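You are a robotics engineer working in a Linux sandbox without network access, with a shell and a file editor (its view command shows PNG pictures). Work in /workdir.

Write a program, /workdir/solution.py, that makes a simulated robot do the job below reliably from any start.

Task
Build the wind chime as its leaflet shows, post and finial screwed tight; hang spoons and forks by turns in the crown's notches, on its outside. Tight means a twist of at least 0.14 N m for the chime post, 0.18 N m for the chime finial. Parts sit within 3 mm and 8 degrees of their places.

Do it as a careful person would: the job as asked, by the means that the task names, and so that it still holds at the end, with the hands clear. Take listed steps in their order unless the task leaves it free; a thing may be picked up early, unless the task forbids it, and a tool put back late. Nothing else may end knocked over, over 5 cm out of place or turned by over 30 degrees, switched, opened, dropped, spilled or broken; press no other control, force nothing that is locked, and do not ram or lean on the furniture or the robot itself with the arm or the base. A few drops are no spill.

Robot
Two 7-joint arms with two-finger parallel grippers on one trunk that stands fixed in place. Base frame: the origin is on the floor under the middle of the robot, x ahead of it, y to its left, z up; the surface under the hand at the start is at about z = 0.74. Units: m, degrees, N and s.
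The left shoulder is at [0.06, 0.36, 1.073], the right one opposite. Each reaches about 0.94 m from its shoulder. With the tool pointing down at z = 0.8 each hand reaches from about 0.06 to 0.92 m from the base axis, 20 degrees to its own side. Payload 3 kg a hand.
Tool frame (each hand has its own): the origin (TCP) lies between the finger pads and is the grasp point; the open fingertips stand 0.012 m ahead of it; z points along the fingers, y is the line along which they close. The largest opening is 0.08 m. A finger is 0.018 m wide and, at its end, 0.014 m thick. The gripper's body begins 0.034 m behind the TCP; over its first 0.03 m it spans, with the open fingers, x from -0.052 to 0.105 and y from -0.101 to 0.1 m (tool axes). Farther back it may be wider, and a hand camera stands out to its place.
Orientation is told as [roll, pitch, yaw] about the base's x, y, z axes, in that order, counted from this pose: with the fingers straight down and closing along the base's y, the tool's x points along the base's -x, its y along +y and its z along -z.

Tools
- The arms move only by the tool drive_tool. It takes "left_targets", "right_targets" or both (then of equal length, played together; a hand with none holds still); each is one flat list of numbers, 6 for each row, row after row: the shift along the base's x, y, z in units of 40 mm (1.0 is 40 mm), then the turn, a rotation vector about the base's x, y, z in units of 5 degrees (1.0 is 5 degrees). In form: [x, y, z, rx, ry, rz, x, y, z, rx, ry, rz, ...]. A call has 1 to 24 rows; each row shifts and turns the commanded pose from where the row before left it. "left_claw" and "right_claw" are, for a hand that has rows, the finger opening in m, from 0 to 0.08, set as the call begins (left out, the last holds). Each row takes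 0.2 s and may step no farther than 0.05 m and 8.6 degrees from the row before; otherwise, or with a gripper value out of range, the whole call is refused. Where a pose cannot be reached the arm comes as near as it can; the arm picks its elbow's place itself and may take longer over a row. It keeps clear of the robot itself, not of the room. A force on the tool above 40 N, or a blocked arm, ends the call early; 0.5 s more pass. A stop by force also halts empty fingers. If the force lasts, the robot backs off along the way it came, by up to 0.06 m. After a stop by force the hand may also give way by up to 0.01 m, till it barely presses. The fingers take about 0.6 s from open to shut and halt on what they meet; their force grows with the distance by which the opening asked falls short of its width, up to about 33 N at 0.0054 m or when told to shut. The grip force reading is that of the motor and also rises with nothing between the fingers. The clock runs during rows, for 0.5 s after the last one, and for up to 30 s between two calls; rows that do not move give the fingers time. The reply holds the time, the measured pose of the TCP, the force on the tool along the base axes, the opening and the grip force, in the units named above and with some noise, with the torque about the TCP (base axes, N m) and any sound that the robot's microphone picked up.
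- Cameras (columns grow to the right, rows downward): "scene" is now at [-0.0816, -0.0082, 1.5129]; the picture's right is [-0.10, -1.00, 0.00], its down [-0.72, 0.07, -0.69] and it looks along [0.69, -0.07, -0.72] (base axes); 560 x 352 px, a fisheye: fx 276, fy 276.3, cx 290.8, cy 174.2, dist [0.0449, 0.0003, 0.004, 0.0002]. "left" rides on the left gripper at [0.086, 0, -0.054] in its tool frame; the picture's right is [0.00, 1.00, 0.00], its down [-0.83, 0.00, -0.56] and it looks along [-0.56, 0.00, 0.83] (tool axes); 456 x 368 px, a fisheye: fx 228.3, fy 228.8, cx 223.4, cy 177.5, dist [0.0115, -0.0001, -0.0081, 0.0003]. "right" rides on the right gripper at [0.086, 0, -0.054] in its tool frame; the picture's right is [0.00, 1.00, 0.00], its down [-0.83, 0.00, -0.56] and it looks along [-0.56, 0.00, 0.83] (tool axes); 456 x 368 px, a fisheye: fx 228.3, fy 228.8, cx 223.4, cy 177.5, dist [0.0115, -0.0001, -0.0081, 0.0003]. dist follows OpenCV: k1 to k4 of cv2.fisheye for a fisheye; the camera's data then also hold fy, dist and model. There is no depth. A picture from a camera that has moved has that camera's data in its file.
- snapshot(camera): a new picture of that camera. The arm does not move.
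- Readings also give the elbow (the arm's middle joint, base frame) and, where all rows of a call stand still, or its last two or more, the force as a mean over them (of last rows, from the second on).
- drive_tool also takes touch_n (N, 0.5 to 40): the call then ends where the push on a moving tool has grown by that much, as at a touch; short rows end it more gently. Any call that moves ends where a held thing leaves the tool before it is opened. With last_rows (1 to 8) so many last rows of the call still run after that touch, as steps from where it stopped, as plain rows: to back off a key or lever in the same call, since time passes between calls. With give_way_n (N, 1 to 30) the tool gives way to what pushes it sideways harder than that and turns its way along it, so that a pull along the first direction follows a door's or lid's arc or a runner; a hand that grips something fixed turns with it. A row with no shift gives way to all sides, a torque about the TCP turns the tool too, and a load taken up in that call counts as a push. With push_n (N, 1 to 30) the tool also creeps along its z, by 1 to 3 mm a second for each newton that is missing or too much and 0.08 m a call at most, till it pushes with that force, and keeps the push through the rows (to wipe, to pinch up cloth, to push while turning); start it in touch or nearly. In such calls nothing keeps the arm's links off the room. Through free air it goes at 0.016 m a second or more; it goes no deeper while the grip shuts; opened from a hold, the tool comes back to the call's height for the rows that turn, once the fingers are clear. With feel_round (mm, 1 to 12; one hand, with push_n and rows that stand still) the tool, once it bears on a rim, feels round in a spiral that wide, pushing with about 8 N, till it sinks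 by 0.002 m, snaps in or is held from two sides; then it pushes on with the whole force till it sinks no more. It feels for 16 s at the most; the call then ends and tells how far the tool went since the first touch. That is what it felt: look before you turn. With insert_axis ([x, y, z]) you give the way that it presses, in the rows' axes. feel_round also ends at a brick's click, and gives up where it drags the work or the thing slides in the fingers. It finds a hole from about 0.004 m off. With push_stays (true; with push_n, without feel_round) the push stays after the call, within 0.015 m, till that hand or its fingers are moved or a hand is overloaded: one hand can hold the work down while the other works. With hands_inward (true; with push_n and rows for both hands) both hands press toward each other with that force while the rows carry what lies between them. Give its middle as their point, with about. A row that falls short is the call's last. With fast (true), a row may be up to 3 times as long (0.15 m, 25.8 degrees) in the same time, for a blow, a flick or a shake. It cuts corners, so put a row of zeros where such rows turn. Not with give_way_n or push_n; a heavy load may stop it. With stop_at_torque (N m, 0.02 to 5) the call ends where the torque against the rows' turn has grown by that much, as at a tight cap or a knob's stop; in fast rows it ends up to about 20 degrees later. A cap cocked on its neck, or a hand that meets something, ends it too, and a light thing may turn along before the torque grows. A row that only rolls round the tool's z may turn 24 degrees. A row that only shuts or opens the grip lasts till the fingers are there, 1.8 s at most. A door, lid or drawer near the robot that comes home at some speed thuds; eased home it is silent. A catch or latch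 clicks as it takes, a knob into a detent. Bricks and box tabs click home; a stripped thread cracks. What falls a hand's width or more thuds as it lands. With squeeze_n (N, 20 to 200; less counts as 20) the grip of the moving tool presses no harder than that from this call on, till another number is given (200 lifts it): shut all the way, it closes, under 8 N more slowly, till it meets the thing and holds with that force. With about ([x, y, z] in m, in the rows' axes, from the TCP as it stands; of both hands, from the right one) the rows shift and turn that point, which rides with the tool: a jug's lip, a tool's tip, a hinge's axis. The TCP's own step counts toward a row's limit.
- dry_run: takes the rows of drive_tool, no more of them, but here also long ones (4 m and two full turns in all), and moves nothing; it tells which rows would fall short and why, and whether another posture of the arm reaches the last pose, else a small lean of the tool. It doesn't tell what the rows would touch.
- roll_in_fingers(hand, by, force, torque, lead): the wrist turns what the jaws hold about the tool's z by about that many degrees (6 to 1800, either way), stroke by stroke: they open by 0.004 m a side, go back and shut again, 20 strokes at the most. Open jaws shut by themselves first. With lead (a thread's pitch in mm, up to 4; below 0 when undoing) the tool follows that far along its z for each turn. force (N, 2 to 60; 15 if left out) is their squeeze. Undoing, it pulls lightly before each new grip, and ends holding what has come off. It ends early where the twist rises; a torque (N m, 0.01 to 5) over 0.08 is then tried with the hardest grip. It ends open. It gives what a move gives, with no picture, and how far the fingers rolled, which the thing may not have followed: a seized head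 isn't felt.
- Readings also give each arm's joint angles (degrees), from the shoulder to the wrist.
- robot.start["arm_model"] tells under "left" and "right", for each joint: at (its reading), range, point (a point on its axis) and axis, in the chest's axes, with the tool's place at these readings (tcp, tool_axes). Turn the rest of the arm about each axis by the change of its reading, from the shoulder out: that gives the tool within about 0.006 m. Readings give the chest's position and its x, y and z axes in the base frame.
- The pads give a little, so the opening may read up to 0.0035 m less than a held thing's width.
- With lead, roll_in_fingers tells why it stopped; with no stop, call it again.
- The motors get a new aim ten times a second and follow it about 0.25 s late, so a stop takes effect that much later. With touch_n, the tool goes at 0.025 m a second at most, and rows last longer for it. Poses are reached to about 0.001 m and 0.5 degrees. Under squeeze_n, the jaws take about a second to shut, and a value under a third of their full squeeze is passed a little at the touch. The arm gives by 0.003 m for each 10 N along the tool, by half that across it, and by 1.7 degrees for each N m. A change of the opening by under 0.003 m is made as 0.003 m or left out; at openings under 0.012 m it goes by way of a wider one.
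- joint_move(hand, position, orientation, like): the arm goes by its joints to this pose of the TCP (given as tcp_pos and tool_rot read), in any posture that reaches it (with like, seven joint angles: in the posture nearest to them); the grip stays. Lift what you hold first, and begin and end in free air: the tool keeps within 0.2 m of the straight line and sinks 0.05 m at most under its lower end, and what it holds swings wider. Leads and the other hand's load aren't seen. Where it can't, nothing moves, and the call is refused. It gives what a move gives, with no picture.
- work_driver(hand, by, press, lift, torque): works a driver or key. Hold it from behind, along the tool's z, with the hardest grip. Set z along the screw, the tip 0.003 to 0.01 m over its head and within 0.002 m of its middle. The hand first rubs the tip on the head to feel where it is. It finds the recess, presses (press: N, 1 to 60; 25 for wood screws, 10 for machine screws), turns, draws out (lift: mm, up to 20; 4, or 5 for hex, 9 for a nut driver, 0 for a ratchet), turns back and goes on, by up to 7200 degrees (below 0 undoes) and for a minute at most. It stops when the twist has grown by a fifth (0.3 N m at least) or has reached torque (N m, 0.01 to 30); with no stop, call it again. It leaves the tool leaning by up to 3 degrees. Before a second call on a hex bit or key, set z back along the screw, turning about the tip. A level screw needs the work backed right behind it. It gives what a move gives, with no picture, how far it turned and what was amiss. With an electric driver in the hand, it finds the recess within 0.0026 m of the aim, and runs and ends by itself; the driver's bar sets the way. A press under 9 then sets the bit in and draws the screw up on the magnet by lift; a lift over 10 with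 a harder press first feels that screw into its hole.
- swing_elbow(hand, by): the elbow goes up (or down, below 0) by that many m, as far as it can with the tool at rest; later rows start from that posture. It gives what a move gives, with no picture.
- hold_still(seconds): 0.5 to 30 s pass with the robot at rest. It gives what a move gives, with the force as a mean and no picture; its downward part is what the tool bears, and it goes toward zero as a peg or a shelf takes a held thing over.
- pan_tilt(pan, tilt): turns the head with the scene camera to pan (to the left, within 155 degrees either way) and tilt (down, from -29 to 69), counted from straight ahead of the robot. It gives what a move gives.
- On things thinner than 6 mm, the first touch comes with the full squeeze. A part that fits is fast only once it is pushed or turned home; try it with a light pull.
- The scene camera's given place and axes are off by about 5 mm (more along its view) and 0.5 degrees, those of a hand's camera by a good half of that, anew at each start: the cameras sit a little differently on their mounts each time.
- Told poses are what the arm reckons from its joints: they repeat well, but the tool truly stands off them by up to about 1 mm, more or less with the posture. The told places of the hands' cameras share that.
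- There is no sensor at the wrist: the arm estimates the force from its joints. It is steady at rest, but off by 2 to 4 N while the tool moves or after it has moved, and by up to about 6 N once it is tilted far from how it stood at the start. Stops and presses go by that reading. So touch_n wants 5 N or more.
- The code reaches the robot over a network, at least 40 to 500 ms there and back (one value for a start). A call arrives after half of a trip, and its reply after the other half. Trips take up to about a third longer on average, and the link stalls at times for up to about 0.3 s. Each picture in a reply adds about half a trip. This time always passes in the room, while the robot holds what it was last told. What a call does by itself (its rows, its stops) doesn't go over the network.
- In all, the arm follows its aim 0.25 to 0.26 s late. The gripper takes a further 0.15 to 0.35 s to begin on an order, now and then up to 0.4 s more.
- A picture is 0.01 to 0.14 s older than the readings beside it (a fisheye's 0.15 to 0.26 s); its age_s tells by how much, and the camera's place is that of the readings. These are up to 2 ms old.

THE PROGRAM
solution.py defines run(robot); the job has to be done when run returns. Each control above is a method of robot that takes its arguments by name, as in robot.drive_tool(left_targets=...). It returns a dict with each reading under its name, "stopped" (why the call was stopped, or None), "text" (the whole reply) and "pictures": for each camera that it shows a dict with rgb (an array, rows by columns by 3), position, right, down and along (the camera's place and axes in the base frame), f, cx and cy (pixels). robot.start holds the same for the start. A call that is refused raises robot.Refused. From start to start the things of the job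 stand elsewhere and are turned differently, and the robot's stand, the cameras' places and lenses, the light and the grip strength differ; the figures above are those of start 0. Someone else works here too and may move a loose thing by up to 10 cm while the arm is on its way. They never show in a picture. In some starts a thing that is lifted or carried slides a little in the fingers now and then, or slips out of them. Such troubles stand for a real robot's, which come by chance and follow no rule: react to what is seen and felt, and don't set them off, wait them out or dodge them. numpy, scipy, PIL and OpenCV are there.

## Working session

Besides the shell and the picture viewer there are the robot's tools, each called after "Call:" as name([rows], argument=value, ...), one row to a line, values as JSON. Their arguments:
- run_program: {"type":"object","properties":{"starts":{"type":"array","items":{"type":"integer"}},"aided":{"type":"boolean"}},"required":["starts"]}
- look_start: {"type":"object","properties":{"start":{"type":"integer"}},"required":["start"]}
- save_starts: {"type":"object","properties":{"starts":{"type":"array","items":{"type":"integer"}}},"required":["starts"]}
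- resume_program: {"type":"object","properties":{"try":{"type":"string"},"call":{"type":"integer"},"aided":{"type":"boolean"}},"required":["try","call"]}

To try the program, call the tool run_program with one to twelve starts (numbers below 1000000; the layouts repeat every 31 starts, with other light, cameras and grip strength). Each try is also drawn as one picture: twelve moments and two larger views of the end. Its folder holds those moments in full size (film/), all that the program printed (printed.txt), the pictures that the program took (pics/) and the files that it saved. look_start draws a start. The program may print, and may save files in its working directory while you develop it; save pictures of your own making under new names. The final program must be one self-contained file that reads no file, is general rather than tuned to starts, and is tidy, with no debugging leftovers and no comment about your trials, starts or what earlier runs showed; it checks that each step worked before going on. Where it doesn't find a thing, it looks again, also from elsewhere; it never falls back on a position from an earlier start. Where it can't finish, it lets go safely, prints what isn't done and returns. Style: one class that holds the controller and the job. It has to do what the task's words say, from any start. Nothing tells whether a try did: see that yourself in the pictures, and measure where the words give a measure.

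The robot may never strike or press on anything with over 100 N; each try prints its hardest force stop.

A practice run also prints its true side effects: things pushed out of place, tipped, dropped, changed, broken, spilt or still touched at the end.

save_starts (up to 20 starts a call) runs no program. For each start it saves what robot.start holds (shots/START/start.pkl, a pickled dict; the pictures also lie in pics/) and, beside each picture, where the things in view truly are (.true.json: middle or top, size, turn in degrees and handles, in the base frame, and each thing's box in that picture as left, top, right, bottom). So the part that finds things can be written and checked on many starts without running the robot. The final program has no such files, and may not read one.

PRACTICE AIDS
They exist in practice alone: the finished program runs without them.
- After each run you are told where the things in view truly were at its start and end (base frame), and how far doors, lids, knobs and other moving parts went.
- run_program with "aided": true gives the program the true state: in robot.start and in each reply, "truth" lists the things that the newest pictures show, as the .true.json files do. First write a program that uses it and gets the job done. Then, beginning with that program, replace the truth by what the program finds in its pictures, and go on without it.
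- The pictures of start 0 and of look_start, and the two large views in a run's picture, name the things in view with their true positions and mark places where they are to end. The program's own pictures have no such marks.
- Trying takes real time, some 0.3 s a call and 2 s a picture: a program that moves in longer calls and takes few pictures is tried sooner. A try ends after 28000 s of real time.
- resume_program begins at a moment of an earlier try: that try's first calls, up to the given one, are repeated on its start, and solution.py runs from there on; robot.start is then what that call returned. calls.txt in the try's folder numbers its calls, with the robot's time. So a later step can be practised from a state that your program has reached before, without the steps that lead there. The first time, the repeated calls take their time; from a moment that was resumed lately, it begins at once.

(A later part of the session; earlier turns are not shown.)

```bash
cd /workdir && cat src/f_job.py
```

```text
    # ------------------------------------------------------------ taking hold and letting go

    def in_hand(self, hand):
        """The held thing in the base frame."""
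        (tcp, tool), thing = self.pose(hand), self.held[hand]
        return dict(thing, place=tcp + tool @ thing["place"], axes=tool @ thing["axes"])

    def note_held(self, hand, thing):
        """Keeps how a thing lies in the hand; the fingers have centred it."""
        tcp, tool = self.pose(hand)
        held = dict(thing, place=(thing["place"] - tcp) @ tool, axes=tool.T @ thing["axes"])
        held["axes"] = turn(np.cross(held["axes"][:, 2], (0, 1, 0)), -np.degrees(held["axes"][1, 2])) @ held["axes"]
        held["place"] = (grasp_point(thing) - tcp) @ tool * (1, 0, 1) - grasp_point(held) + held["place"]
        self.held[hand] = held

    def holds(self, hand, kind):
        return abs(self.width(hand) + 0.001 - GRIPS[kind][1] * MM) < 0.0035

    def let_go(self, hand):
        """Counts the held thing among the others again; gives its name."""
        thing = self.in_hand(hand)
        thing.pop("views", None)
        del self.held[hand]
        self.things[thing["name"]] = thing
        return thing["name"]

    def release(self, hand):
        name = self.let_go(hand)
        self.fingers(hand, self.width(hand) + 0.014)
        return name

    def close_in(self, hand, name, plan):
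        """Brings the open fingers round a thing, watching it; tells whether they got there."""
        if name == "finial":
            self.study_finial()
        if self.askew(hand) > 35:
            self.park(hand)
        thing, views = self.things[name], []
        grip = plan(thing)
        if grip is None:
            return False
        self.hover(hand, grasp_point(thing) + 0.075 * UP, grip[0], 0.08)
        for rise, reaches in ((0.03, (6, 5, 4, 3, 2, 2)), (0, (4, 3, 2, 2, 1.5)), (None, (2, 1.5, 1.5))):
            views.append(self.look(hand))
            thing = self.follow(views, thing, reaches)
            print("  close", name, thing["place"].round(4), thing["axes"][:, 2].round(3), round(thing["support"], 2))  # DEV
            if thing["support"] < 0.35:
                break
            self.note(name, self.grounded(thing))
            place = grasp_point(self.things[name]) + grip[1]
            if rise is None:
                return self.settle(hand, place, pace=0.002)
            options = dict(pace=0.005, touch_n=7) if rise == 0 else {}
            if not self.move(hand, place + rise * UP, grip[0], width=opening_for(thing), **options):
                break
        self.shift(hand, 0.04 * UP)
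        return False

    def grasp(self, hand, name, plan):
        """Shuts the fingers on a thing; `plan` gives the grip for the thing as it was last seen."""
        for _ in range(3):
            if self.close_in(hand, name, plan):
                self.fingers(hand, 0)
                if self.holds(hand, self.things[name]["kind"]):
                    self.note_held(hand, dict(self.things.pop(name), name=name, lean=self.attitude(hand)[1]))
                    return
                self.fingers(hand, opening_for(self.things[name]))
                self.shift(hand, 0.04 * UP)
            self.search(hand, name)
        raise RuntimeError(f"the {name} could not be grasped")

    def check_held(self, hand):
        """Sees whether the held thing has slid in the fingers."""
        before = self.in_hand(hand)
        spin = looseness(before["kind"])[1] * stands(before)
        thing = refit([self.look(hand)], before, 2, 0.3, 1.5, spin, reaches=(3, 2, 2, 1.5, 1.5))
        old = self.held[hand]  # DEV
        print("  held", (old["place"] * 1000).round(2), ((thing["place"] - self.pose(hand)[0]) @ self.pose(hand)[1] * 1000).round(2), old["axes"][:, 2].round(3), (thing["axes"][:, 2] @ self.pose(hand)[1]).round(3), round(thing["support"], 2))  # DEV
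        if before["kind"] not in ("bead", "finial"):
            self.note_held(hand, thing)

    def free_ground(self):
        """A grid on the table, and how far from each place the bare cloth reaches."""
        grid = ground_grid((0.42, -0.4), (0.96, 0.6), GRID) + TABLE * UP
        cloth, seen = colour_plan(self.views["left"] + self.views["right"], "cloth", grid)
        free = ndimage.binary_fill_holes(ndimage.median_filter(cloth > 0.3 * seen, 3))
        for place, radius in self.vacated:
            free |= np.linalg.norm(grid - place, axis=-1) < radius
        free &= (inside(self.things["board"], grid) < 0) & (inside(self.things["rack"], grid) < 0)
        return grid, ndimage.distance_transform_edt(np.pad(free, 1))[1:-1, 1:-1] * GRID

    def put_down(self, chime):
        """Sets the part in the left hand on a free patch away from the chime, fit to be taken up again."""
        held, lean = self.held["left"], self.upright(0)[1]
        if abs(lean) > 30:
            lean = wrap(lean + 90, 180)
        grid, cloth = self.free_ground()
        spots = grid[::3, ::3].reshape(-1, 3)
        free = np.min([np.maximum(cloth[::3, ::3].ravel(), inside(self.things["board"], spots)),
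                       spatial.cKDTree(self.obstacles(["board"])[:, :2]).query(spots[:, :2])[0],
                       np.linalg.norm(spots - chime, axis=1) / 2 - 0.06,
                       0.8 - np.linalg.norm((spots - self.shoulder["left"])[:, :2], axis=1)], axis=0)
        lowest = (surface(held) @ stance(0, lean).T)[:, 2].min()
        loose = [name for name in ("post", *STACK) if name not in self.built]
        for spot in spots[np.argsort(-free)[:120:3]]:
            place, options = at_height(spot, self.floor(spot) - lowest + 0.002), []
            for attitude in self.all_round("left", place, [lean])[::2]:
                tool = stance(*attitude)
                laid = dict(held, place=place + tool @ held["place"], axes=tool @ held["axes"])
                options += [attitude] * bool(stands(laid) or self.part_grip(laid, loose))
            grip = self.best_grip("left", [place], self.boxes("left", opening_for(held)), options)
            if grip:
                self.hover("left", place + 0.03 * UP, grip[0])
                self.move("left", place - 0.002 * UP, grip[0], pace=0.003, touch_n=5)
                self.release("left")
                self.shift("left", 0.04 * UP)
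                return
        raise RuntimeError(f"there is no room to set down the {held['name']}")

    def part_grip(self, thing, ignore, leans=(0,)):
        """A grip of the left hand in which a standing or lying part can be held upright."""
        options = self.all_round("left", thing["place"], leans)
        if not stands(thing):
            options = [(bearing(thing["axes"][:, 2]) + 360 * k, -46) for k in (-1, 0, 1) if thing["axes"][2, 2] > -0.17]
        return self.best_grip("left", [grasp_point(thing)], hand_boxes(opening_for(thing)), options, ignore)

    def aside_grip(self, thing, ignore):
        """A grip of the left hand in which a part can be set down again, standing or lying level."""
        options = self.all_round("left", thing["place"], (0, 10, 20))
        if not stands(thing):
            droop = -np.degrees(np.arcsin(thing["axes"][2, 2]))
            options = [(bearing(thing["axes"][:, 2]) + 180 * k, lean) for k in range(-2, 3)
                       for lean in range(-36, 25, 6) if -40 < lean + droop * (-1) ** k < 18]
        return self.best_grip("left", [grasp_point(thing)], hand_boxes(opening_for(thing)), options, ignore)

    def make_room(self, name, plan, chime):
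        """Lays aside another part if that is in the way of a grip; tells whether the grip can be had."""
        if name == "finial":
            self.study_finial()
        thing = self.things[name]
        if plan(thing, [name]):
            return True
        for other in reversed(STACK):
            if other not in self.built and plan(thing, [name, other]):
                self.lay_aside(other, chime)
                return True
        return False

    def lay_aside(self, name, chime):
        self.grasp("left", name, lambda thing: self.aside_grip(thing, [name]))
        self.shift("left", 0.03 * UP)
        self.put_down(chime)

    # ------------------------------------------------------------ the foot

    def spot_margins(self):
        """Places on the table, and by what margin the foot could be pulled to each and built on there."""
        (grid, free), rack = self.free_ground(), self.things["rack"]
        free = free - 0.07
        way = np.linspace(self.things["foot"]["place"], grid, 12)[2:]
        way = ndimage.map_coordinates(free, np.moveaxis((way - grid[0, 0])[..., :2] / GRID, -1, 0), order=1).min(0)
        left, right = (np.linalg.norm((grid - self.shoulder[hand])[..., :2], axis=-1) for hand in SIDE)
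        beside_rack = np.linalg.norm(grid - rack["place"] - rack["axes"] @ (-0.04, 0.195, 0), axis=-1)
        margins = [2 * free, 6 * way, 0.775 - left, 0.69 - right, (beside_rack - 0.08) / 2, (-inside(rack, grid) - 0.09) / 2]
        return grid.reshape(-1, 3), np.min(margins, axis=0).ravel()

    def slide_foot(self, spot):
        """Pulls the foot by its stud toward a spot, if it can be with a finger behind the stud."""
        def plan(foot):
            start = grasp_point(foot)
            way = (at_height(spot, start[2]) - start) * (1 if across else min(1, 0.05 / apart(spot, start)))
            options = self.all_round(hand, start, (0, 10, 20, 26))
            options = [o for o in options if not across or abs(wrap(o[0] - bearing(way) - 90, 180)) < 16]
            return self.best_grip(hand, np.linspace(start, start + way, 4), hand_boxes(opening_for(foot)), options, ["foot"])

        for across, hand in itertools.product((True, False), ("right", "left")):
            if plan(self.things["foot"]):
                self.study_foot(hand)
                self.grasp(hand, "foot", plan)
                way = at_height(spot - self.in_hand(hand)["place"], 0)
                self.shift(hand, way * (1 if across else min(1, 0.05 / np.linalg.norm(way))), pace=0.012)
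                self.release(hand)
                self.shift(hand, 0.07 * UP, pace=0.03)
                self.chime_in_place(hand, 8)
                self.find_lost()
                self.park(hand)
                return
        raise RuntimeError("the foot's stud is out of reach")

    def chime_in_place(self, hand, slack=2):
        """Looks whether the foot is within some millimetres of where it was; counts it as lost if not."""
        foot = dict(self.things["foot"], behind=[self.things[name] for name in self.built if name in STACK])
        foot = refit([self.look(hand)], foot, slack, 0.1, reaches=(slack + 3, slack + 1, 4, 3, 2, 2))
        print("  chime", foot["place"], round(foot["support"], 2))  # DEV
        if foot["support"] < 0.4:
            self.lost.append((hand, "foot"))
        elif slack > 2:
            self.note("foot", self.grounded(dict(foot, behind=[])))
        return foot["support"] >= 0.4

    def study_foot(self, hand):
        """Calibrates a hand's camera closely on the foot, unless that is done."""
        if hand in self.studied:
            return
        foot, views = self.things["foot"]["place"], []
        for wound, lean, back in ((-70, 0, 0), (0, 0, 0), (70, 0, 0), (0, 30, 0.05)):
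            yaw = self.outward(hand, foot) + wound
            self.hover(hand, foot + 0.085 * UP - back * heading(yaw), (yaw, lean), 0.08)
            views.append(self.look(hand))
        if self.calibrate(hand, views, ["foot"]):
            self.studied.append(hand)
        else:
            self.search(hand, "foot")

    def clear_way(self, spot):
        """Lays aside what is in the foot's way to a spot, and the finial if it would lie under the chime."""
        way = np.linspace(self.things["foot"]["place"], spot, 12)[:, :2]
        for name in STACK:
            points = surface(self.things[name])[:, None, :2]
            crowded = name == "finial" and apart(self.things[name]["place"], spot) < 0.18
            if crowded or np.linalg.norm(points - way, axis=-1).min() < 0.074:
                if self.make_room(name, self.aside_grip, spot):
                    self.lay_aside(name, spot)
                self.park("left")

    def place_foot(self):
        """Brings the foot to where both hands can work all round it."""
        for _ in range(10):
            foot = self.things["foot"]["place"]
            spots, merit = self.spot_margins()
            spot = spots[merit.argmax()]
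            print("spot", spot, merit.max().round(3), apart(spot, self.shoulder["right"]))  # DEV
            if merit[np.linalg.norm(spots - foot, axis=1).argmin()] < min(merit.max() - 0.012, 0.01):
                self.clear_way(spot)
                self.slide_foot(spot)
                continue
            for hand in ("right", "left"):
                self.study_foot(hand)
                self.park(hand)
            if len(self.studied) == 2 and apart(foot, self.things["foot"]["place"]) < 0.01:
                return self.clear_way(self.things["foot"]["place"])
        raise RuntimeError("the foot does not stay where it can be built on")

    # ------------------------------------------------------------ threading

    def take_part(self, name, height):
        """Lifts a part with the left hand so that it can be held upright at a height over the foot."""
        foot = self.things["foot"]["place"]
        over = foot + (height + 0.025 + GRIPS[name.split()[0]][0] * MM) * UP
        yaw = self.outward("left", over)
        leans = [lean for lean in (0, 8, 16, 24, 28) if self.reaches("left", over, stance(yaw, lean))]

        def plan(thing, ignore=(name,)):
            return self.part_grip(thing, ignore, leans)

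        if "left" not in self.held:
            for _ in range(3):
                if self.make_room(name, plan, foot):
                    break
                self.make_room(name, self.aside_grip, foot)
                self.lay_aside(name, foot)
            self.grasp("left", name, plan)
            base = self.in_hand("left")["place"]
            self.shift("left", 0.03 * UP)
            if name in ("post", "tube"):
                self.things.setdefault("peg of the " + name, new_thing("peg", base))
        self.check_held("left")
        return yaw - 45 * (self.upright(yaw)[1] > 35)

    def upright(self, yaw):
        """The attitude at which the part in the left hand stands upright."""
        axis = self.held["left"]["axes"][:, 2]
        return yaw, np.degrees(np.arctan2(-axis[0], -axis[2]))

    def sight_tip(self, yaw, height, length):
        """Looks at the stud or the post's tip from two sides, with the next part in the hand."""
        attitude = self.upright(yaw)
        for _ in range(3):
            foot, views = self.things["foot"], []
            shape = dict(profile=lathe((3.9, (height - length) / MM), (3.9, height / MM))) if length else foot["shape"]
            base = stance(*attitude) @ self.held["left"]["place"]
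            for aside in (0.055, -0.055):
< truncated lines 284-315 >
..., 45)
        tip = self.sight_tip(yaw, height, length)
        attitude = self.upright(yaw)
        self.move("left", tip + 0.02 * UP, attitude, self.held["left"]["place"], pace=0.02)
        return self.peck(tip, attitude, -0.003, 0.006, 0.0007), attitude

    def build_in(self, name, height):
        self.things[name] = dict(self.things[name], place=point_of(self.things["foot"], height))
        if name not in self.built:
            self.built.append(name)

    def find_on_post(self, hand, name):
        """Looks for a part at its seat and where it may catch above; tells whether it is on the post."""
        foot, kind, seat = self.things["foot"], name.split()[0], STACK[name] * MM
        yaw = self.outward(hand, foot["place"])
        self.hover(hand, point_of(foot, POST_TOP + 0.02) - 0.05 * heading(yaw), (yaw, 0), 0.08)
        view = self.look(hand)
        fits = [refit([view], guess, 0.7, 3, 0, looseness(kind)[1], (5, 4, 3, 2, 2))
                for height in (seat, POST_TOP - 0.012, POST_TOP) for guess in guesses(kind, point_of(foot, height), 0)]
        part = max(fits, key=lambda thing: thing["support"])
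        print("  seat", name, ((part["place"] - point_of(foot, seat)) * 1000).round(1), [round(t["support"], 2) for t in fits])  # DEV
        if part["support"] > 0.45:
            self.things[name] = part
            if abs(part["place"][2] - point_of(foot, seat)[2]) < 0.003:
                self.build_in(name, seat)
        return part["support"] > 0.45

    def stack_part(self, name):
        """Slides a part down the post to its seat."""
        if name in self.built:
            return
        seat = STACK[name] * MM
        tip, attitude = self.thread(name, POST_TOP, min(POST_TOP - seat, 0.06))
        self.peck(tip, attitude, 0.007, 0.017, 0.0005)
        drop = self.in_hand("left")["place"][2] - (tip[2] - POST_TOP + seat) - 0.002
        way = min(drop, self.pose("left")[0][2] - tip[2] + 0.028)
        self.shift("left", -way * UP, pace=0.004, touch_n=10)
        if drop - way > 0.06:
            self.lower_aslant(name, seat + TABLE + 0.025, attitude[0] - 75)
        else:
            self.lost.append(("left", self.release("left")))
            self.shift("left", (tip[2] + 0.03 - self.pose("left")[0][2]) * UP)
        self.find_lost()
        if name not in self.built:
            raise RuntimeError(f"the {name} is not on its seat")

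    def lower_aslant(self, name, lowest, yaw):
        """Tips the hand aside of the post, round the part in its fingers, and takes that down."""
        hand, attitude = "left", (yaw, 58)
        part = self.in_hand(hand)
        tcp, tool = self.pose(hand)
        pivot = point_of(part, min(part["shape"]["profile"][:, 1].max() - 0.004, (tcp - part["place"])[2]))
        self.lost.append((hand, self.let_go(hand)))
        self.move(hand, pivot, attitude, (pivot - tcp) @ tool, spin=3)
        tcp, boxes = self.pose(hand)[0], hand_boxes(0.04)
        points, way = self.obstacles(["post", name]), 0
        while way < part["place"][2] - lowest and self.room(boxes, tcp - way * UP, stance(*attitude), points) > 0.008:
            way += 0.005
        self.shift(hand, -way * UP, pace=0.005, touch_n=12)
        self.fingers(hand, 0.04)
        self.shift(hand, 0.03 * UP - 0.07 * heading(yaw), pace=0.02)

    # ------------------------------------------------------------ screwing

    def straddle(self, height):
        """Brings the open fingers down round what stands on the chime's axis at a height."""
        foot = self.things["foot"]
        attitude = self.outward("left", foot["place"]), 0
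        self.travel("left", point_of(foot, height + 0.045), attitude, 0.045)
        if not self.settle("left", point_of(foot, height), attitude, pace=0.005, touch_n=7):
            raise RuntimeError("something is in the way over the chime")

    def roll(self, name, degrees):
        """Screws down what is between the fingers; tells whether its twist has risen."""
        self.reading = self.robot.roll_in_fingers(hand="left", by=degrees, force=15, lead=1.25)
        if "nothing" in (self.reading["stopped"] or ""):
            self.built.remove(name)
            self.lost.append(("left", name))
            raise RuntimeError(f"the {name} has fallen off")
        return bool(self.reading["stopped"])

    def fit_post(self):
        """Stands the post on the stud, screws it down by its shaft and tightens it."""
        if "post" not in self.built:
            self.thread("post", STUD_TOP, 0)
            self.release("left")
            self.shift("left", 0.04 * UP)
            self.build_in("post", POST_BASE)
        self.straddle(POST_TOP - 0.012)
        self.roll("post", 1150)
        self.shift("left", 0.05 * UP)
        self.tighten_post()

    def tighten_post(self):
        """Turns the post by its thick socket, from the side."""
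        hand, lean, point = "left", -72, np.array([0, 0, 0.004])
        if self.askew(hand) > 35:
            self.park(hand)
        socket = point_of(self.things["foot"], 0.053)
        boxes, points = hand_boxes(0.04), self.obstacles(["foot", "post"])

        def room(first):
            return min(self.room(boxes, socket + out * (heading(yaw) + 0.3 * UP), stance(yaw, lean), points)
                       for yaw in (first, first - 20, first - 40) for out in (0, 0.03, 0.07))

        first = max(self.outward(hand, socket) - np.arange(105, 170, 8), key=lambda yaw: min(room(yaw), 0.015))
        last = first - 40
        self.hover(hand, socket + 0.11 * heading(first) + 0.3 * UP, (first, 0), 0.04)
        self.move(hand, socket + 0.09 * heading(first) + 0.15 * UP, (first, lean))
        self.move(hand, socket + 0.06 * heading(first) + 0.02 * UP, (first, lean))
        if not self.chime_in_place(hand):
            raise RuntimeError("the chime has been moved")
        for _ in range(2):
            if not self.settle(hand, socket, (first, lean), point, pace=0.005, touch_n=9):
                raise RuntimeError("something is in the way of the post's socket")
            self.look(hand)  # DEV
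            self.fingers(hand, 0)
            if abs(self.width(hand) - 0.0245) > 0.003:
                raise RuntimeError("the fingers miss the post's socket")
            self.move(hand, socket, (last, lean), point, spin=2)
            before = self.rest(hand)  # DEV
            self.fingers(hand, 0.04)
            print("twist", before, self.rest(hand))  # DEV
        self.move(hand, socket + 0.07 * heading(last) + 0.03 * UP, (last, lean))
        view = self.look(hand)
        foot, post = (refit([view], self.things[name], 2, 3) for name in ("foot", "post"))
        print("  post", (post["place"] - point_of(foot, POST_BASE)) * 1000, round(foot["support"], 2), round(post["support"], 2))  # DEV
        self.move(hand, socket + 0.1 * heading(last) + 0.2 * UP, (last, lean))
        self.move(hand, socket + 0.11 * heading(first) + 0.3 * UP, (first, 0))

    def fit_finial(self):
        """Sets the finial on the post and screws it down."""
        seat = STACK["finial"] * MM
        if "finial" not in self.built:
            tip, attitude = self.thread("finial", POST_TOP, 0.012)
            self.shift("left", -0.004 * UP, pace=0.001, touch_n=5)
            print("  sunk", (tip - self.in_hand("left")["place"]) * 1000)  # DEV
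            self.release("left")
            self.shift("left", -0.05 * self.pose("left")[1][:, 2])
            self.things["finial"]["axes"] = np.eye(3)
            self.build_in("finial", seat)
        self.straddle(seat + 0.018)
        if not any(self.roll("finial", 1080) for _ in range(4)):
            raise RuntimeError("the finial does not go down its thread")
        self.shift("left", 0.05 * UP)
        self.finial_gap()
        self.tighten_finial()

    def finial_gap(self):
        """Sees how far the finial stands above its seat."""
        seat = point_of(self.things["foot"], STACK["finial"] * MM)
        window = colour_window(self.look("left"), "brass", seat + 0.016 * UP)
        fits = [(overlap([window], new_thing("finial", seat + gap * UP)), gap) for gap in np.arange(-3, 13) * MM]
        print("  gap", max(fits))  # DEV
        return max(fits)[1]

    def tighten_finial(self):
        """Turns the finial with the hardest grip till the fingers slip or the chime turns along."""
        for _ in range(3):
            self.straddle(STACK["finial"] * MM + 0.012)
            self.fingers("left", 0)
            self.drive("left", [[0, 0, 0, 0, 0, -1.5]] * 10)
            self.fingers("left", 0.036)
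            self.fingers("left", 0)
            tight = not self.drive("left", [[0, 0, 0, 0, 0, -1.5]] * 10, stop_at_torque=0.22)
            self.fingers("left", 0.045)
            self.shift("left", 0.05 * UP)
            self.finial_gap()
            print("twist finial", tight)  # DEV
            if tight:
                break
        self.park("left")

    # ------------------------------------------------------------ hanging the cutlery

    def first_notch(self):
        """The right hand's yaw from which on its wrist can serve eight notches."""
        return self.outward("right", self.things["foot"]["place"]) - 112.5

    def count_notches(self):
        """Sees how the crown is turned, and gives the spoons every other notch and the forks those between."""
        if not self.find_on_post("right", "crown"):
            raise RuntimeError("the crown is not to be seen")
        first = self.first_notch()
        first += wrap(bearing(self.things["crown"]["axes"][:, 0]) - first, 45)
        self.notches = {name: first + 45 * k for name, k in zip(SLOTS, (1, 3, 5, 7, 0, 2, 4, 6))}

    def hung_at(self, name):
        """A spoon or fork as it hangs in its notch."""
        crown, yaw = self.things["crown"], self.notches[name]
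        drift = wrap(bearing(crown["axes"][:, 0]) - yaw, 45)
        self.notches = {other: notch + drift for other, notch in self.notches.items()}
        return new_thing(name.split()[0], crown["place"] - 0.0745 * heading(yaw + drift) + 0.0357 * UP, yaw + drift)

    def unhook(self, name):
        """Takes a spoon or fork off its rail."""
        def plan(thing):
            options = [(bearing(thing["axes"][:, 0]), lean) for lean in (0, 4, 8, 12, 18, 24)]
            return self.best_grip("right", [grasp_point(thing)], hand_boxes(opening_for(thing)), options, [name])

        self.grasp("right", name, plan)
        self.racked.remove(name)
        self.shift("right", 0.016 * UP, pace=0.004)
        self.shift("right", -0.018 * heading(self.attitude("right")[0]), pace=0.005)
        self.shift("right", 0.04 * UP, pace=0.02)

    def hang(self, name):
        """Hooks a spoon or fork into its notch."""
        hand = "right"
        if hand not in self.held:
            self.unhook(name)
        views, lean = [], self.held[hand]["lean"]
        inward = np.sign(wrap(self.notches[name] - self.outward(hand, self.things["foot"]["place"])))
        for out, rise, aside in ((0.028, 0.025, 0.03 * inward), (0.021, 0.021, 0)):
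            goal = self.hung_at(name)
            attitude = self.notches[name], lean
            place = goal["place"] - stance(*attitude) @ self.held[hand]["place"] + goal["axes"] @ (-out, aside, rise)
            if views:
                self.move(hand, place, attitude, pace=0.015)
            else:
                self.hover(hand, place, attitude)
            views.append(self.look(hand))
            crown = refit(views, self.things["crown"], 2, 1, 0.3, 4, (6, 5, 4, 3, 2, 1.5))
            print("  crown", crown["place"], round(bearing(crown["axes"][:, 0]), 1), round(crown["support"], 2))  # DEV
            if crown["support"] < 0.4:
                self.lost += [(hand, "crown"), (hand, "foot")]
                raise RuntimeError("the crown is not where it was")
            self.things["crown"] = crown
        self.check_held(hand)
        goal = self.hung_at(name)
        hook = point_of(self.held[hand], -0.03)
        self.settle(hand, point_of(goal, -0.03) + 0.019 * UP, (self.notches[name], lean), hook, pace=0.005)
        self.shift(hand, -0.0195 * UP, pace=0.002, touch_n=5)
        print("  hook", (self.in_hand(hand)["place"] - goal["place"]) @ goal["axes"] * 1000)  # DEV
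        self.release(hand)
        self.shift(hand, 0.03 * UP - 0.01 * heading(self.notches[name]))
        hung = refit([self.look(hand)], goal, 1.5, 1.5, 3, 3)
        print("  hung", (hung["place"] - goal["place"]) @ goal["axes"] * 1000, hung["axes"][:, 2], round(hung["support"], 2))  # DEV
        self.things[name] = goal
        self.built.append(name)

    # ------------------------------------------------------------ the whole job

    def find_lost(self):
        """Looks for what has left the fingers or was not in its place."""
        while self.lost:
            hand, name = self.lost[-1]
            near = apart(self.things[name]["place"], self.things["foot"]["place"]) < 0.02
            if not (name in STACK and (near or name in self.built) and self.find_on_post(hand, name)):
                self.search(hand, name)
            self.lost.pop()

    def recover(self):
        """After a mishap: takes the hands clear, sets down a part that is still held, and looks for what is lost."""
        for hand in SIDE:
            if hand in self.held:
                self.shift(hand, 0.03 * UP, pace=0.005, touch_n=10)
            elif self.room(hand_boxes(0.08), *self.pose(hand), self.obstacles()) < 0.02:
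                self.fingers(hand, min(max(self.width(hand), 0.04), 0.08))
                self.shift(hand, -0.05 * self.pose(hand)[1][:, 2], pace=0.005, touch_n=10)
        if "left" in self.held and self.held["left"]["kind"] not in ("post", "tube"):
            self.put_down(self.things["foot"]["place"])
        for hand in SIDE:
            self.park(hand)
        self.find_lost()

    def attempt(self, step, *arguments):
        """Tries a step up to four times; tells whether it worked."""
        for again in range(4):
            try:
                if again:
                    self.recover()
                step(*arguments)
                return True
            except (RuntimeError, self.robot.Refused) as trouble:
                print("Trouble:", trouble)
        return False

    def run(self):
        steps = [("find the parts", self.survey), ("place the foot", self.place_foot),
                 ("screw on the post", self.fit_post),
                 *((f"put on the {name}", self.stack_part, name) for name in list(STACK)[:-1]),
                 ("screw on the finial", self.fit_finial),
                 ("find the notches", self.count_notches), *((f"hang {name}", self.hang, name) for name in SLOTS),
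                 ("take the hand clear", self.park, "right")]
        while steps and self.attempt(*steps[0][1:]):
            steps.pop(0)
        if steps:
            print("Not done:", ", ".join(step[0] for step in steps))


def run(robot):
    WindChime(robot).run()
```

```bash
cd /workdir && sed -n 276,320p src/f_job.py && cat dev/debug.py dev/build.sh dev/ed.py dev/tr.sh dev/lg.sh && cat dev/r.py dev/v.py
```

```text
    def sight_tip(self, yaw, height, length):
        """Looks at the stud or the post's tip from two sides, with the next part in the hand."""
        attitude = self.upright(yaw)
        for _ in range(3):
            foot, views = self.things["foot"], []
            shape = dict(profile=lathe((3.9, (height - length) / MM), (3.9, height / MM))) if length else foot["shape"]
            base = stance(*attitude) @ self.held["left"]["place"]
            for aside in (0.055, -0.055):
                self.hover("left", point_of(foot, height + 0.025) - base + aside * heading(yaw + 90), attitude)
                views.append(self.look("left"))
            tip = refit(views, dict(foot, shape=shape), 3, 0.7, reaches=(5, 4, 3, 2, 1.5, 1.5))
            print("  tip", tip["place"].round(4), round(tip["support"], 2))  # DEV
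            if tip["support"] > 0.35:
                self.note("foot", dict(foot, place=at_height(tip["place"], foot["place"][2])))
                self.check_held("left")
                return point_of(tip, height)
            self.search("left", "foot")
        raise RuntimeError("the chime is not to be seen")

    def peck(self, tip, attitude, first, last, step):
        """Lowers the held part's bore from one depth on the tip to another, trying places round about."""
        base, axes = self.held["left"]["place"], turn(UP, attitude[0])
        for x, y in PECKS:
            aim = tip + axes @ (x * step, y * step, -first)
            self.settle("left", aim, attitude if (x, y) == (0, 0) and first < 0 else None, base, pace=0.006)
            self.shift("left", (first - last) * UP, pace=0.001, touch_n=5)
            reached = self.in_hand("left")["place"]
            print("  peck", first, x, y, ((reached - tip) @ axes * 1000).round(1), self.reading["left_wrist_force"], bool(self.reading["stopped"]))  # DEV
            if tip[2] - reached[2] > first + 0.0065:
                return at_height(reached, tip[2])
            self.shift("left", (aim[2] - reached[2]) * UP)
        self.shift("left", 0.03 * UP)
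        raise RuntimeError(f"the {self.held['left']['name']} does not go on")

    def thread(self, name, height, length):
        """Puts a part's bore over the stud or the post's tip; gives the tip and the hand's attitude."""
        yaw = self.take_part(name, height)
        if name == "crown":
            notch = bearing(stance(*self.upright(yaw)) @ self.held["left"]["axes"][:, 0])
            yaw += wrap(self.first_notch() - notch, 45)
        tip = self.sight_tip(yaw, height, length)
        attitude = self.upright(yaw)
        self.move("left", tip + 0.02 * UP, attitude, self.held["left"]["place"], pace=0.02)
        return self.peck(tip, attitude, -0.003, 0.006, 0.0007), attitude



# ======== development wrapper
import pickle as _pk, time as _tm, traceback as _tb
np.set_printoptions(precision=4, suppress=True, linewidth=200)
_LOG = dict(views=[], n=0, depth=0, stage='')
def _fmt(a):
    if isinstance(a, np.ndarray): return str(a.round(4).tolist())
    if isinstance(a, (tuple, list)): return '(' + ','.join(_fmt(x) for x in a[:6]) + ')'
    if isinstance(a, (float, np.floating)): return '%.4g' % a
    if callable(a) or isinstance(a, dict): return '.'
    return str(a)
class _Robot:
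    def __init__(s, r): s._r = r; s.start = r.start; s.Refused = r.Refused
    def __getattr__(s, n):
        def f(**k):
            r = getattr(s._r, n)(**k); _LOG['n'] += 1
            h = k.get('hand') or ('left' if 'left_targets' in k else 'right' if 'right_targets' in k else None)
            if 'truth' in r and n == 'snapshot': _LOG['truth'] = r['truth']
            if n != 'snapshot':
                extra = [l for l in r['text'].split('\n') if not l.startswith(('t:', 'left_', 'right_', 'chest', 'head', 'left joints', 'right joints'))]
                if h: print('      .%d %s %s t%.0f' % (_LOG['n'], n[:5], h[0], r['t']), r[h + '_tcp_pos'], r[h + '_tool_rot'], 'F', r[h + '_wrist_force'], 'Tz', r[h + '_ft_torque'][2], 'w', r[h + '_width'], r[h + '_grip_force'], 'q', *[round(x) for x in r[h + '_joint angles']])
                for l in extra: print('    >>', _LOG['n'], l[:260])
            return r
        return f
def _wrap(name):
    old = getattr(WindChime, name)
    def f(self, *a, **k):
        print(' ' * _LOG['depth'] + '#%d' % _LOG['n'], name, *[_fmt(x) for x in a if not (isinstance(x, list) and x and isinstance(x[0], dict))])
        _LOG['depth'] += 1; was = _LOG['stage']; _LOG['stage'] = was + '/' + name + ''.join(' ' + x for x in a if isinstance(x, str))
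        if _LOG['depth'] == 1: _pk.dump({k: ({n: {a: b for a, b in t.items() if a != 'views'} for n, t in v.items()} if k in ('things', 'held') else v) for k, v in self.__dict__.items() if k not in ('robot', 'reading', 'views')}, open('state_%d.pkl' % _LOG['n'], 'wb'))
        try: return old(self, *a, **k)
        finally: _LOG['depth'] -= 1; _LOG['stage'] = was
    setattr(WindChime, name, f)
_QUIET = 'run askew grounded aside_grip free_ground follow part_grip ceiling first_notch route pose outward attitude width drive shift move settle fingers rest reaches floor obstacles boxes room best_grip note let_go hung_at build_in spot_margins all_round travel hover look in_hand note_held holds upright identify overview attempt steps'.split()
for _n in [n for n in vars(WindChime) if not n.startswith('_') and n not in _QUIET]: _wrap(_n)
_look = WindChime.look
def _look2(self, hand):
    v = _look(self, hand)
    strip = lambda t: {k: x for k, x in t.items() if k in ('kind', 'place', 'axes', 'name')}
    _LOG['views'].append(dict(n=_LOG['n'], stage=_LOG['stage'], hand=hand, pic=_LOG['pic'], tcp=v['tcp'], tool=v['tool'], width=v['width'], mount=list(self.mount[hand]), cloth=v['cloth'],
        things={n: strip(t) for n, t in self.things.items()}, held={h: strip(t) for h, t in self.held.items()}, truth=_LOG.pop('truth', None)))
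    print('      view', len(_LOG['views']) - 1)
    return v
WindChime.look = _look2
_mv = make_view
def make_view(picture, *a):
    _LOG['pic'] = picture
    return _mv(picture, *a)
def run(robot):
    import contextlib, io
    c = WindChime(_Robot(robot)); t0 = _tm.process_time(); o = io.StringIO(); end = ''
    with contextlib.redirect_stdout(o):
        try: _script(c)
        except Exception: end = _tb.format_exc(); print(end)
    open('log.txt', 'w').write(o.getvalue())
    print(*[l for l in o.getvalue().split('\n') if l.startswith(('Not done', 'Trouble'))], end[-160:], 'END cpu %.0f' % (_tm.process_time() - t0), sep='\n')
    _pk.dump(_LOG['views'], open('views.pkl', 'wb'))
def _script(c): c.run()
#!/bin/bash
cd /workdir
if [ "$1" = final ]; then cat src/*.py | grep -v '# DEV$' > solution.py
else cat src/*.py dev/debug.py $2 > solution.py; fi
python -c "import ast;ast.parse(open('/workdir/solution.py').read())" && wc -l solution.py
def sub(path, old, new):
    path='/workdir/src/'+path if '/' not in path else path
    s=open(path).read(); assert s.count(old)==1,(path,s.count(old),old[:70]); open(path,'w').write(s.replace(old,new))
def method(path, name, new):
    """replace a whole method (or function) by name"""
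    import re
    path='/workdir/src/'+path; s=open(path).read()
    m=re.search(r'^( *)def %s\(' % name, s, re.M); ind=m.group(1)
    e=re.compile(r'^(?: {0,%d})\S' % len(ind), re.M).search(s, s.index('\n', m.start())+1)
    end=e.start() if e else len(s)
    tail=s[m.start():end]; blanks=tail[len(tail.rstrip('\n')):]
    open(path,'w').write(s[:m.start()]+(new.strip('\n')+blanks if new.strip() else '')+s[end:])
#!/bin/bash
# tr.sh run before after nth
f=/workdir/runs/$1/log.txt
grep -v 'stops so far' $f | grep -v 'joints allow' | grep -v '^      view' | sed -e 's/drive //' -e 's/, / /g' -e 's/the commanded pose.*//' -e 's/the force on the tool changed by as much as was asked/TOUCH/' -e 's/^ *//' > /workdir/tmp/l.txt
n=$(grep -n '^Trouble' /workdir/tmp/l.txt | sed -n "${4:-1}p" | cut -d: -f1)
echo "== $1"; sed -n "$((n-${2:-8})),$((n+${3:-0}))p" /workdir/tmp/l.txt | cut -c1-170
#!/bin/bash
# lg.sh run from_pattern to_pattern [tail]
grep -v 'stops so far\|joints allow\|hardest press' /workdir/runs/$1/log.txt | sed -e 's/drive //' -e 's/, / /g' -e 's/the commanded pose.*//' -e 's/the force on the tool changed by as much as was asked/TOUCH/' -e 's/^ *//' -e 's/\[ */[/g' -e 's/  */ /g' | awk -v a="$2" -v b="$3" '$0~a{f=1} f{print; if($0~b && n++>=0) exit}' | tail -${4:-200} | cut -c1-${5:-150}
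from v import *
def views(run):
    L=pickle.load(open(glob.glob(f'/workdir/runs/{run}/views.pkl')[0],'rb'))
    for r in L:
        for t in list(r['things'].values())+list(r['held'].values()): t['shape']=SHAPES[t['kind']]
    return L
def mk(r,mount=None):
    v=make_view(r['pic'],r['tcp'],r['tool'],r['width'],mount or r['mount'],r['cloth']); v['raw']=r['pic']['rgb']; return v
def tru(r,n): return [t for t in r['truth'] or [] if n in t['name']]
def raw(r,k=1): return cv2.resize(np.ascontiguousarray(r['pic']['rgb'][::-1,::-1,::-1]),None,fx=k,fy=k)
import sys,pickle,glob
sys.path.insert(0,'/workdir/dev')
import tools as T
_src=''.join(open(f).read() for f in sorted(glob.glob('/workdir/src/*.py'))); open('/workdir/tmp/all.py','w').write(_src); exec(compile(_src,'/workdir/tmp/all.py','exec'))
np.set_printoptions(precision=4,suppress=True,linewidth=200)
CAMERA_PLACE = np.array([0.0864, 0.0, -0.0545])
CAMERA_AXES = np.array([[0, 1, 0], [-0.8272, 0, -0.5619], [-0.5619, 0, 0.8272]])
def nominal(): return [CAMERA_PLACE.copy(),CAMERA_AXES.copy()]
def oldview(p,width=0.08,mount=None,read=None,h=None):
    if read: tcp=np.array(read[h+'_tcp_pos']); R=T.rpy(*read[h+'_tool_rot']); width=read[h+'_width']
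    else:
        R=Rotation.from_matrix(np.array([p['right'],p['down'],p['along']]).T@CAMERA_AXES).as_matrix(); tcp=p['position']-R@CAMERA_PLACE
    v=make_view(p,tcp,R,width,mount or nominal()); v['raw']=p['rgb']; return v
def overlay(v,things,size=420,pad=8,dots=True,box=None):
    O=[outline(v,t) for t in things]; P=np.vstack([o[1] for o in O])
    if len(P)==0: P=project(v,things[0]['place'])[None]
    c=(P.min(0)+P.max(0))/2; half=(P.max(0)-P.min(0)).max()/2+pad
    if box: c,half=project(v,np.array(box[0],float)),box[1]
    k=size/2/half; M=np.array([[-k,0,size/2+k*c[0]],[0,-k,size/2+k*c[1]]])
    raw=v['raw'] if 'raw' in v else v['rgb'].astype(np.uint8)
    im=cv2.warpAffine(np.ascontiguousarray(raw[...,::-1]),M,(size,size),flags=cv2.INTER_CUBIC)
    if dots:
        for p in P: cv2.circle(im,tuple(np.round((M@[p[0],p[1],1])*8).astype(int)),8,(255,255,0),-1,cv2.LINE_AA,3)
    return im
def save(ims,n=4,name='a'): cv2.imwrite(f'/workdir/tmp/{name}.png',T.tile(ims,n))
def plane(v,o,ex,ey,w,h,res,grid=0.005):
    u=(np.arange(int(w/res))-int(w/res)/2+.5)*res; y=(np.arange(int(h/res))-int(h/res)/2+.5)*res
    P=np.asarray(o,float)+u[None,:,None]*np.asarray(ex,float)+y[:,None,None]*np.asarray(ey,float)
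    uv=project(v,P).astype(np.float32)
    im=cv2.remap(np.ascontiguousarray(v['raw'][...,::-1]),uv[...,0],uv[...,1],cv2.INTER_CUBIC)
    H,W=im.shape[:2]
    for i in range(-40,41):
        for j in range(-40,41):
            x=int(round(W/2-.5+i*grid/res)); y=int(round(H/2-.5+j*grid/res))
            if 0<=x<W and 0<=y<H: cv2.circle(im,(x,y),2 if i==j==0 else 1,(255,255,0) if (i and j) else (255,0,255),-1)
    return im
```

```bash
cd /workdir && cat dev/mock.py dev/kin.py && ls runs | tail -40
```

```text
"""kinematic mock: perfect vision, checks planning and syntax. usage: mock.py [-v] starts..."""
from v import *
import io,contextlib,traceback,time
FIN={}
try: FIN=pickle.load(open('/workdir/dev/finials.pkl','rb'))
except Exception: pass
def world(s):
    tr=T.truth(s); g=lambda n:[t for t in tr if n in t['name']]; W={}
    base=lambda t:[*t['centre'][:2],t['foot_top_z'][0]]
    cr=np.array(base(g('crown')[0])); by=g('crown')[0]['yaw']+90; R=turn(UP,by)
    W['board']=new_thing('board',at_height(cr+R@[-0.075,0.04,0],TABLE),by)
    W['crown']=new_thing('crown',cr,by); W['tube']=new_thing('tube',cr+R@[-0.025,0.125,0]); W['post']=new_thing('post',cr+R@[0.045,0.125,0])
    W['foot']=new_thing('foot',base(g('foot')[0]))
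    for n,d in(('disc',[-0.16,0.105,0]),('dome',[-0.13,-0.025,0])): W[n]=new_thing(n,base(g(n)[0]) if g(n) else cr+d)
    B=[[*b[:2],round(b[2],3)] for b in map(base,g('bead'))]+[cr+[-0.085,0.125,0],cr+[-0.135,0.05,0]]
    W['bead 1'],W['bead 2']=new_thing('bead',B[0]),new_thing('bead',B[1])
    W['finial']=dict(new_thing('finial',[0,0,0]),**FIN[s%31]) if s%31 in FIN else rested(new_thing('finial',[0,0,0]),(*(cr+[-0.24,-0.05,0])[:2],45*s,(90,119,119)[s%3]),TABLE)
    f=g('fork'); y=wrap(f[0]['yaw']+90,180); c=np.mean([t['centre'] for t in f],0)
    W['rack']=new_thing('rack',at_height(c+turn(UP,y)@[-0.044,0.0135,0],TABLE),y)
    return W,(0.57 if cr[0]>0.82 else 0.52)
class Mock:
    class Refused(Exception): pass
    def __init__(m,s):
        m.start=T.start(s); m.W,m.edge=world(s); m.t=0; m.calls=0; m.bad=[]
        m.p={h:np.array(m.start[h+'_tcp_pos']) for h in SIDE}; m.R={h:T.rpy(*m.start[h+'_tool_rot']) for h in SIDE}; m.yaw={h:0. for h in SIDE}; m.w={h:0.08 for h in SIDE}
    def reply(m):
        m.calls+=1; r=dict(stopped=None,text='',t=m.t)
        for h in SIDE:
            q=SIDE[h]*(m.yaw[h]-bearing(m.p[h]-[0.06,0.36*SIDE[h],0]))
            if not -225<q<135: m.bad.append(('wrist',h,int(q)))
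            r.update({h+'_tcp_pos':m.p[h].round(4).tolist(),h+'_tool_rot':T.to_rpy(m.R[h]).round(1).tolist(),h+'_width':m.w[h],h+'_joint angles':[0]*6+[q],h+'_wrist_force':[0,0,0],h+'_ft_torque':[0,0,0.2*(m.w[h]<0.027)],h+'_grip_force':30})
        return r
    def drive_tool(m,**k):
        for h in SIDE:
            if h+'_targets' not in k: continue
            rows=np.reshape(k[h+'_targets'],(-1,6)); assert len(rows)<=24
            for r in rows:
                assert np.linalg.norm(r[:3])*.04<=.05 and np.linalg.norm(r[3:])*5<=8.6,r
                m.p[h]=m.p[h]+r[:3]*.04; m.R[h]=turn(r[3:],5)@m.R[h]; m.yaw[h]+=wrap(bearing(m.R[h][:,1])-90-m.yaw[h]); m.t+=.2
            if not m.c.reaches(h,m.p[h]-0.012*unit(m.p[h]-m.c.shoulder[h]),m.R[h]): m.bad.append(('reach',h,m.p[h].round(2).tolist()))
            m.t+=0.8; w=k.get(h+'_claw')
            if w is not None:
                assert 0<=w<=0.08
                if w<m.w[h] and w<0.005:
                    c=[(np.linalg.norm(point_of(t,z*MM)-m.p[h]),ww*MM) for t in m.c.things.values() if t['kind'] in GRIPS for z,ww in [GRIPS[t['kind']]]+[(31,24.5)]*(t['kind']=='post')]
                    w=min(c)[1] if min(c)[0]<0.02 else 0
                m.w[h]=w
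        return m.reply()
    def snapshot(m,camera): m.t+=.5; return dict(pictures={camera:dict(m.start['pictures'][camera],rgb=np.zeros((8,8,3),np.uint8))})
    def hold_still(m,seconds): m.t+=seconds; return m.reply()
    def roll_in_fingers(m,hand,by,**k): m.t+=abs(by)/18; m.w[hand]=0.034; return dict(m.reply(),stopped='it turns too hard')
import v as _v
G=_v.__dict__
def trial(s,script=None):
    m=Mock(s); c=WindChime(m); m.c=c
    G['fit']=lambda views,things,reaches=0,mount=None:[t.update(support=0.7) for t in things]
    G['colour_plan']=lambda views,col,g:(((g[...,0]>m.edge)&(g[...,1]<0.55))*1.,np.ones(g.shape[:2]))
    G['finial_pose']=lambda views,thing,floor,anew:dict(thing,support=0.7); G['overlap']=lambda *a:0.8; G['colour_window']=lambda *a:0
    def identify(views,name,*a,**k):
        if name not in c.things: c.note(name,m.W[name])
        return True
    c.identify=identify
    try: (script or WindChime.run)(c)
    except Exception: print('FAIL',traceback.format_exc()[-700:])
    return m
if __name__=='__main__':
    A=sys.argv[1:]; verbose='-v' in A; keys=[a[2:] for a in A if a.startswith('-k')]
    for s in [int(a) for a in A if a[0]!='-'] or range(31):
        o=io.StringIO(); t0=time.time()
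        with contextlib.redirect_stdout(o): m=trial(s)
        o=o.getvalue()
        print(s,'t%.0f n%d cpu%.0f'%(m.t,m.calls,time.time()-t0),*[l for l in o.split('\n') if any(l.strip().startswith(k) for k in keys+['Not done'])],m.bad[:3] or '',o if verbose else o[o.find('FAIL'):] if 'FAIL' in o else '')
def skew(a): return np.array([[0,-a[2],a[1]],[a[2],0,-a[0]],[-a[1],a[0],0]])
class Arm:
    def __init__(s,m,chest):
        s.at=np.array(m['at']); s.lo,s.hi=np.array(m['range']).T
        s.point=np.array(m['point'])+chest; s.axis=np.array(m['axis']); s.axis/=np.linalg.norm(s.axis,axis=1)[:,None]
        s.tcp=np.array(m['tcp'])+chest; s.tool=Rot.from_matrix(np.array(m['tool_axes']).T).as_matrix()
        s.K=np.array([skew(a) for a in s.axis]); s.KK=s.K@s.K
    def fk(s,q):
        a=np.radians(q-s.at)[:,None,None]; Rs=np.eye(3)+np.sin(a)*s.K+(1-np.cos(a))*s.KK
        R=np.eye(3); t=np.zeros(3); P=np.empty((7,3)); A=np.empty((7,3))
        for i in range(7):
            P[i]=R@s.point[i]+t; A[i]=R@s.axis[i]; R=R@Rs[i]; t=P[i]-R@s.point[i]
        return R@s.tcp+t,R@s.tool,P,A
    def ik(s,p,R,q,margin=6):
        q=np.array(q,float)
        for _ in range(60):
            a,B,P,A=s.fk(q); e=np.r_[p-a,0.3*cv2.Rodrigues(R@B.T)[0][:,0]]
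            if e@e<1e-7: return q
            J=np.vstack([np.cross(A,a-P).T,0.3*A.T])
            g=J.T@e; J[:,((q<=s.lo+margin)&(g<0))|((q>=s.hi-margin)&(g>0))]=0
            d=np.degrees(J.T@np.linalg.solve(J@J.T+2e-4*np.eye(6),e))
            q=np.clip(q+d*min(1,15/np.abs(d).max()),s.lo+margin,s.hi-margin)
        return None
def aim(az,tilt,flip=False):
    R=rpy(0,-tilt,az)
    return R@np.diag([-1.,-1,1]) if flip else R
014_start6
014_start7
014_start8
014_start9
015_start11
015_start7
016_start0
016_start7
017_start0
017_start7
018_start0
018_start3
018_start5
018_start7
019_start0
019_start3
019_start4
019_start5
019_start7
020_start3
021_start0
022_start0
023_start0
024_start5
025_start5
026_start5
027_start1
027_start10
027_start11
027_start12
027_start13
027_start2
027_start3
027_start4
027_start6
027_start7
027_start8
027_start9
028_start12
029_start7
```

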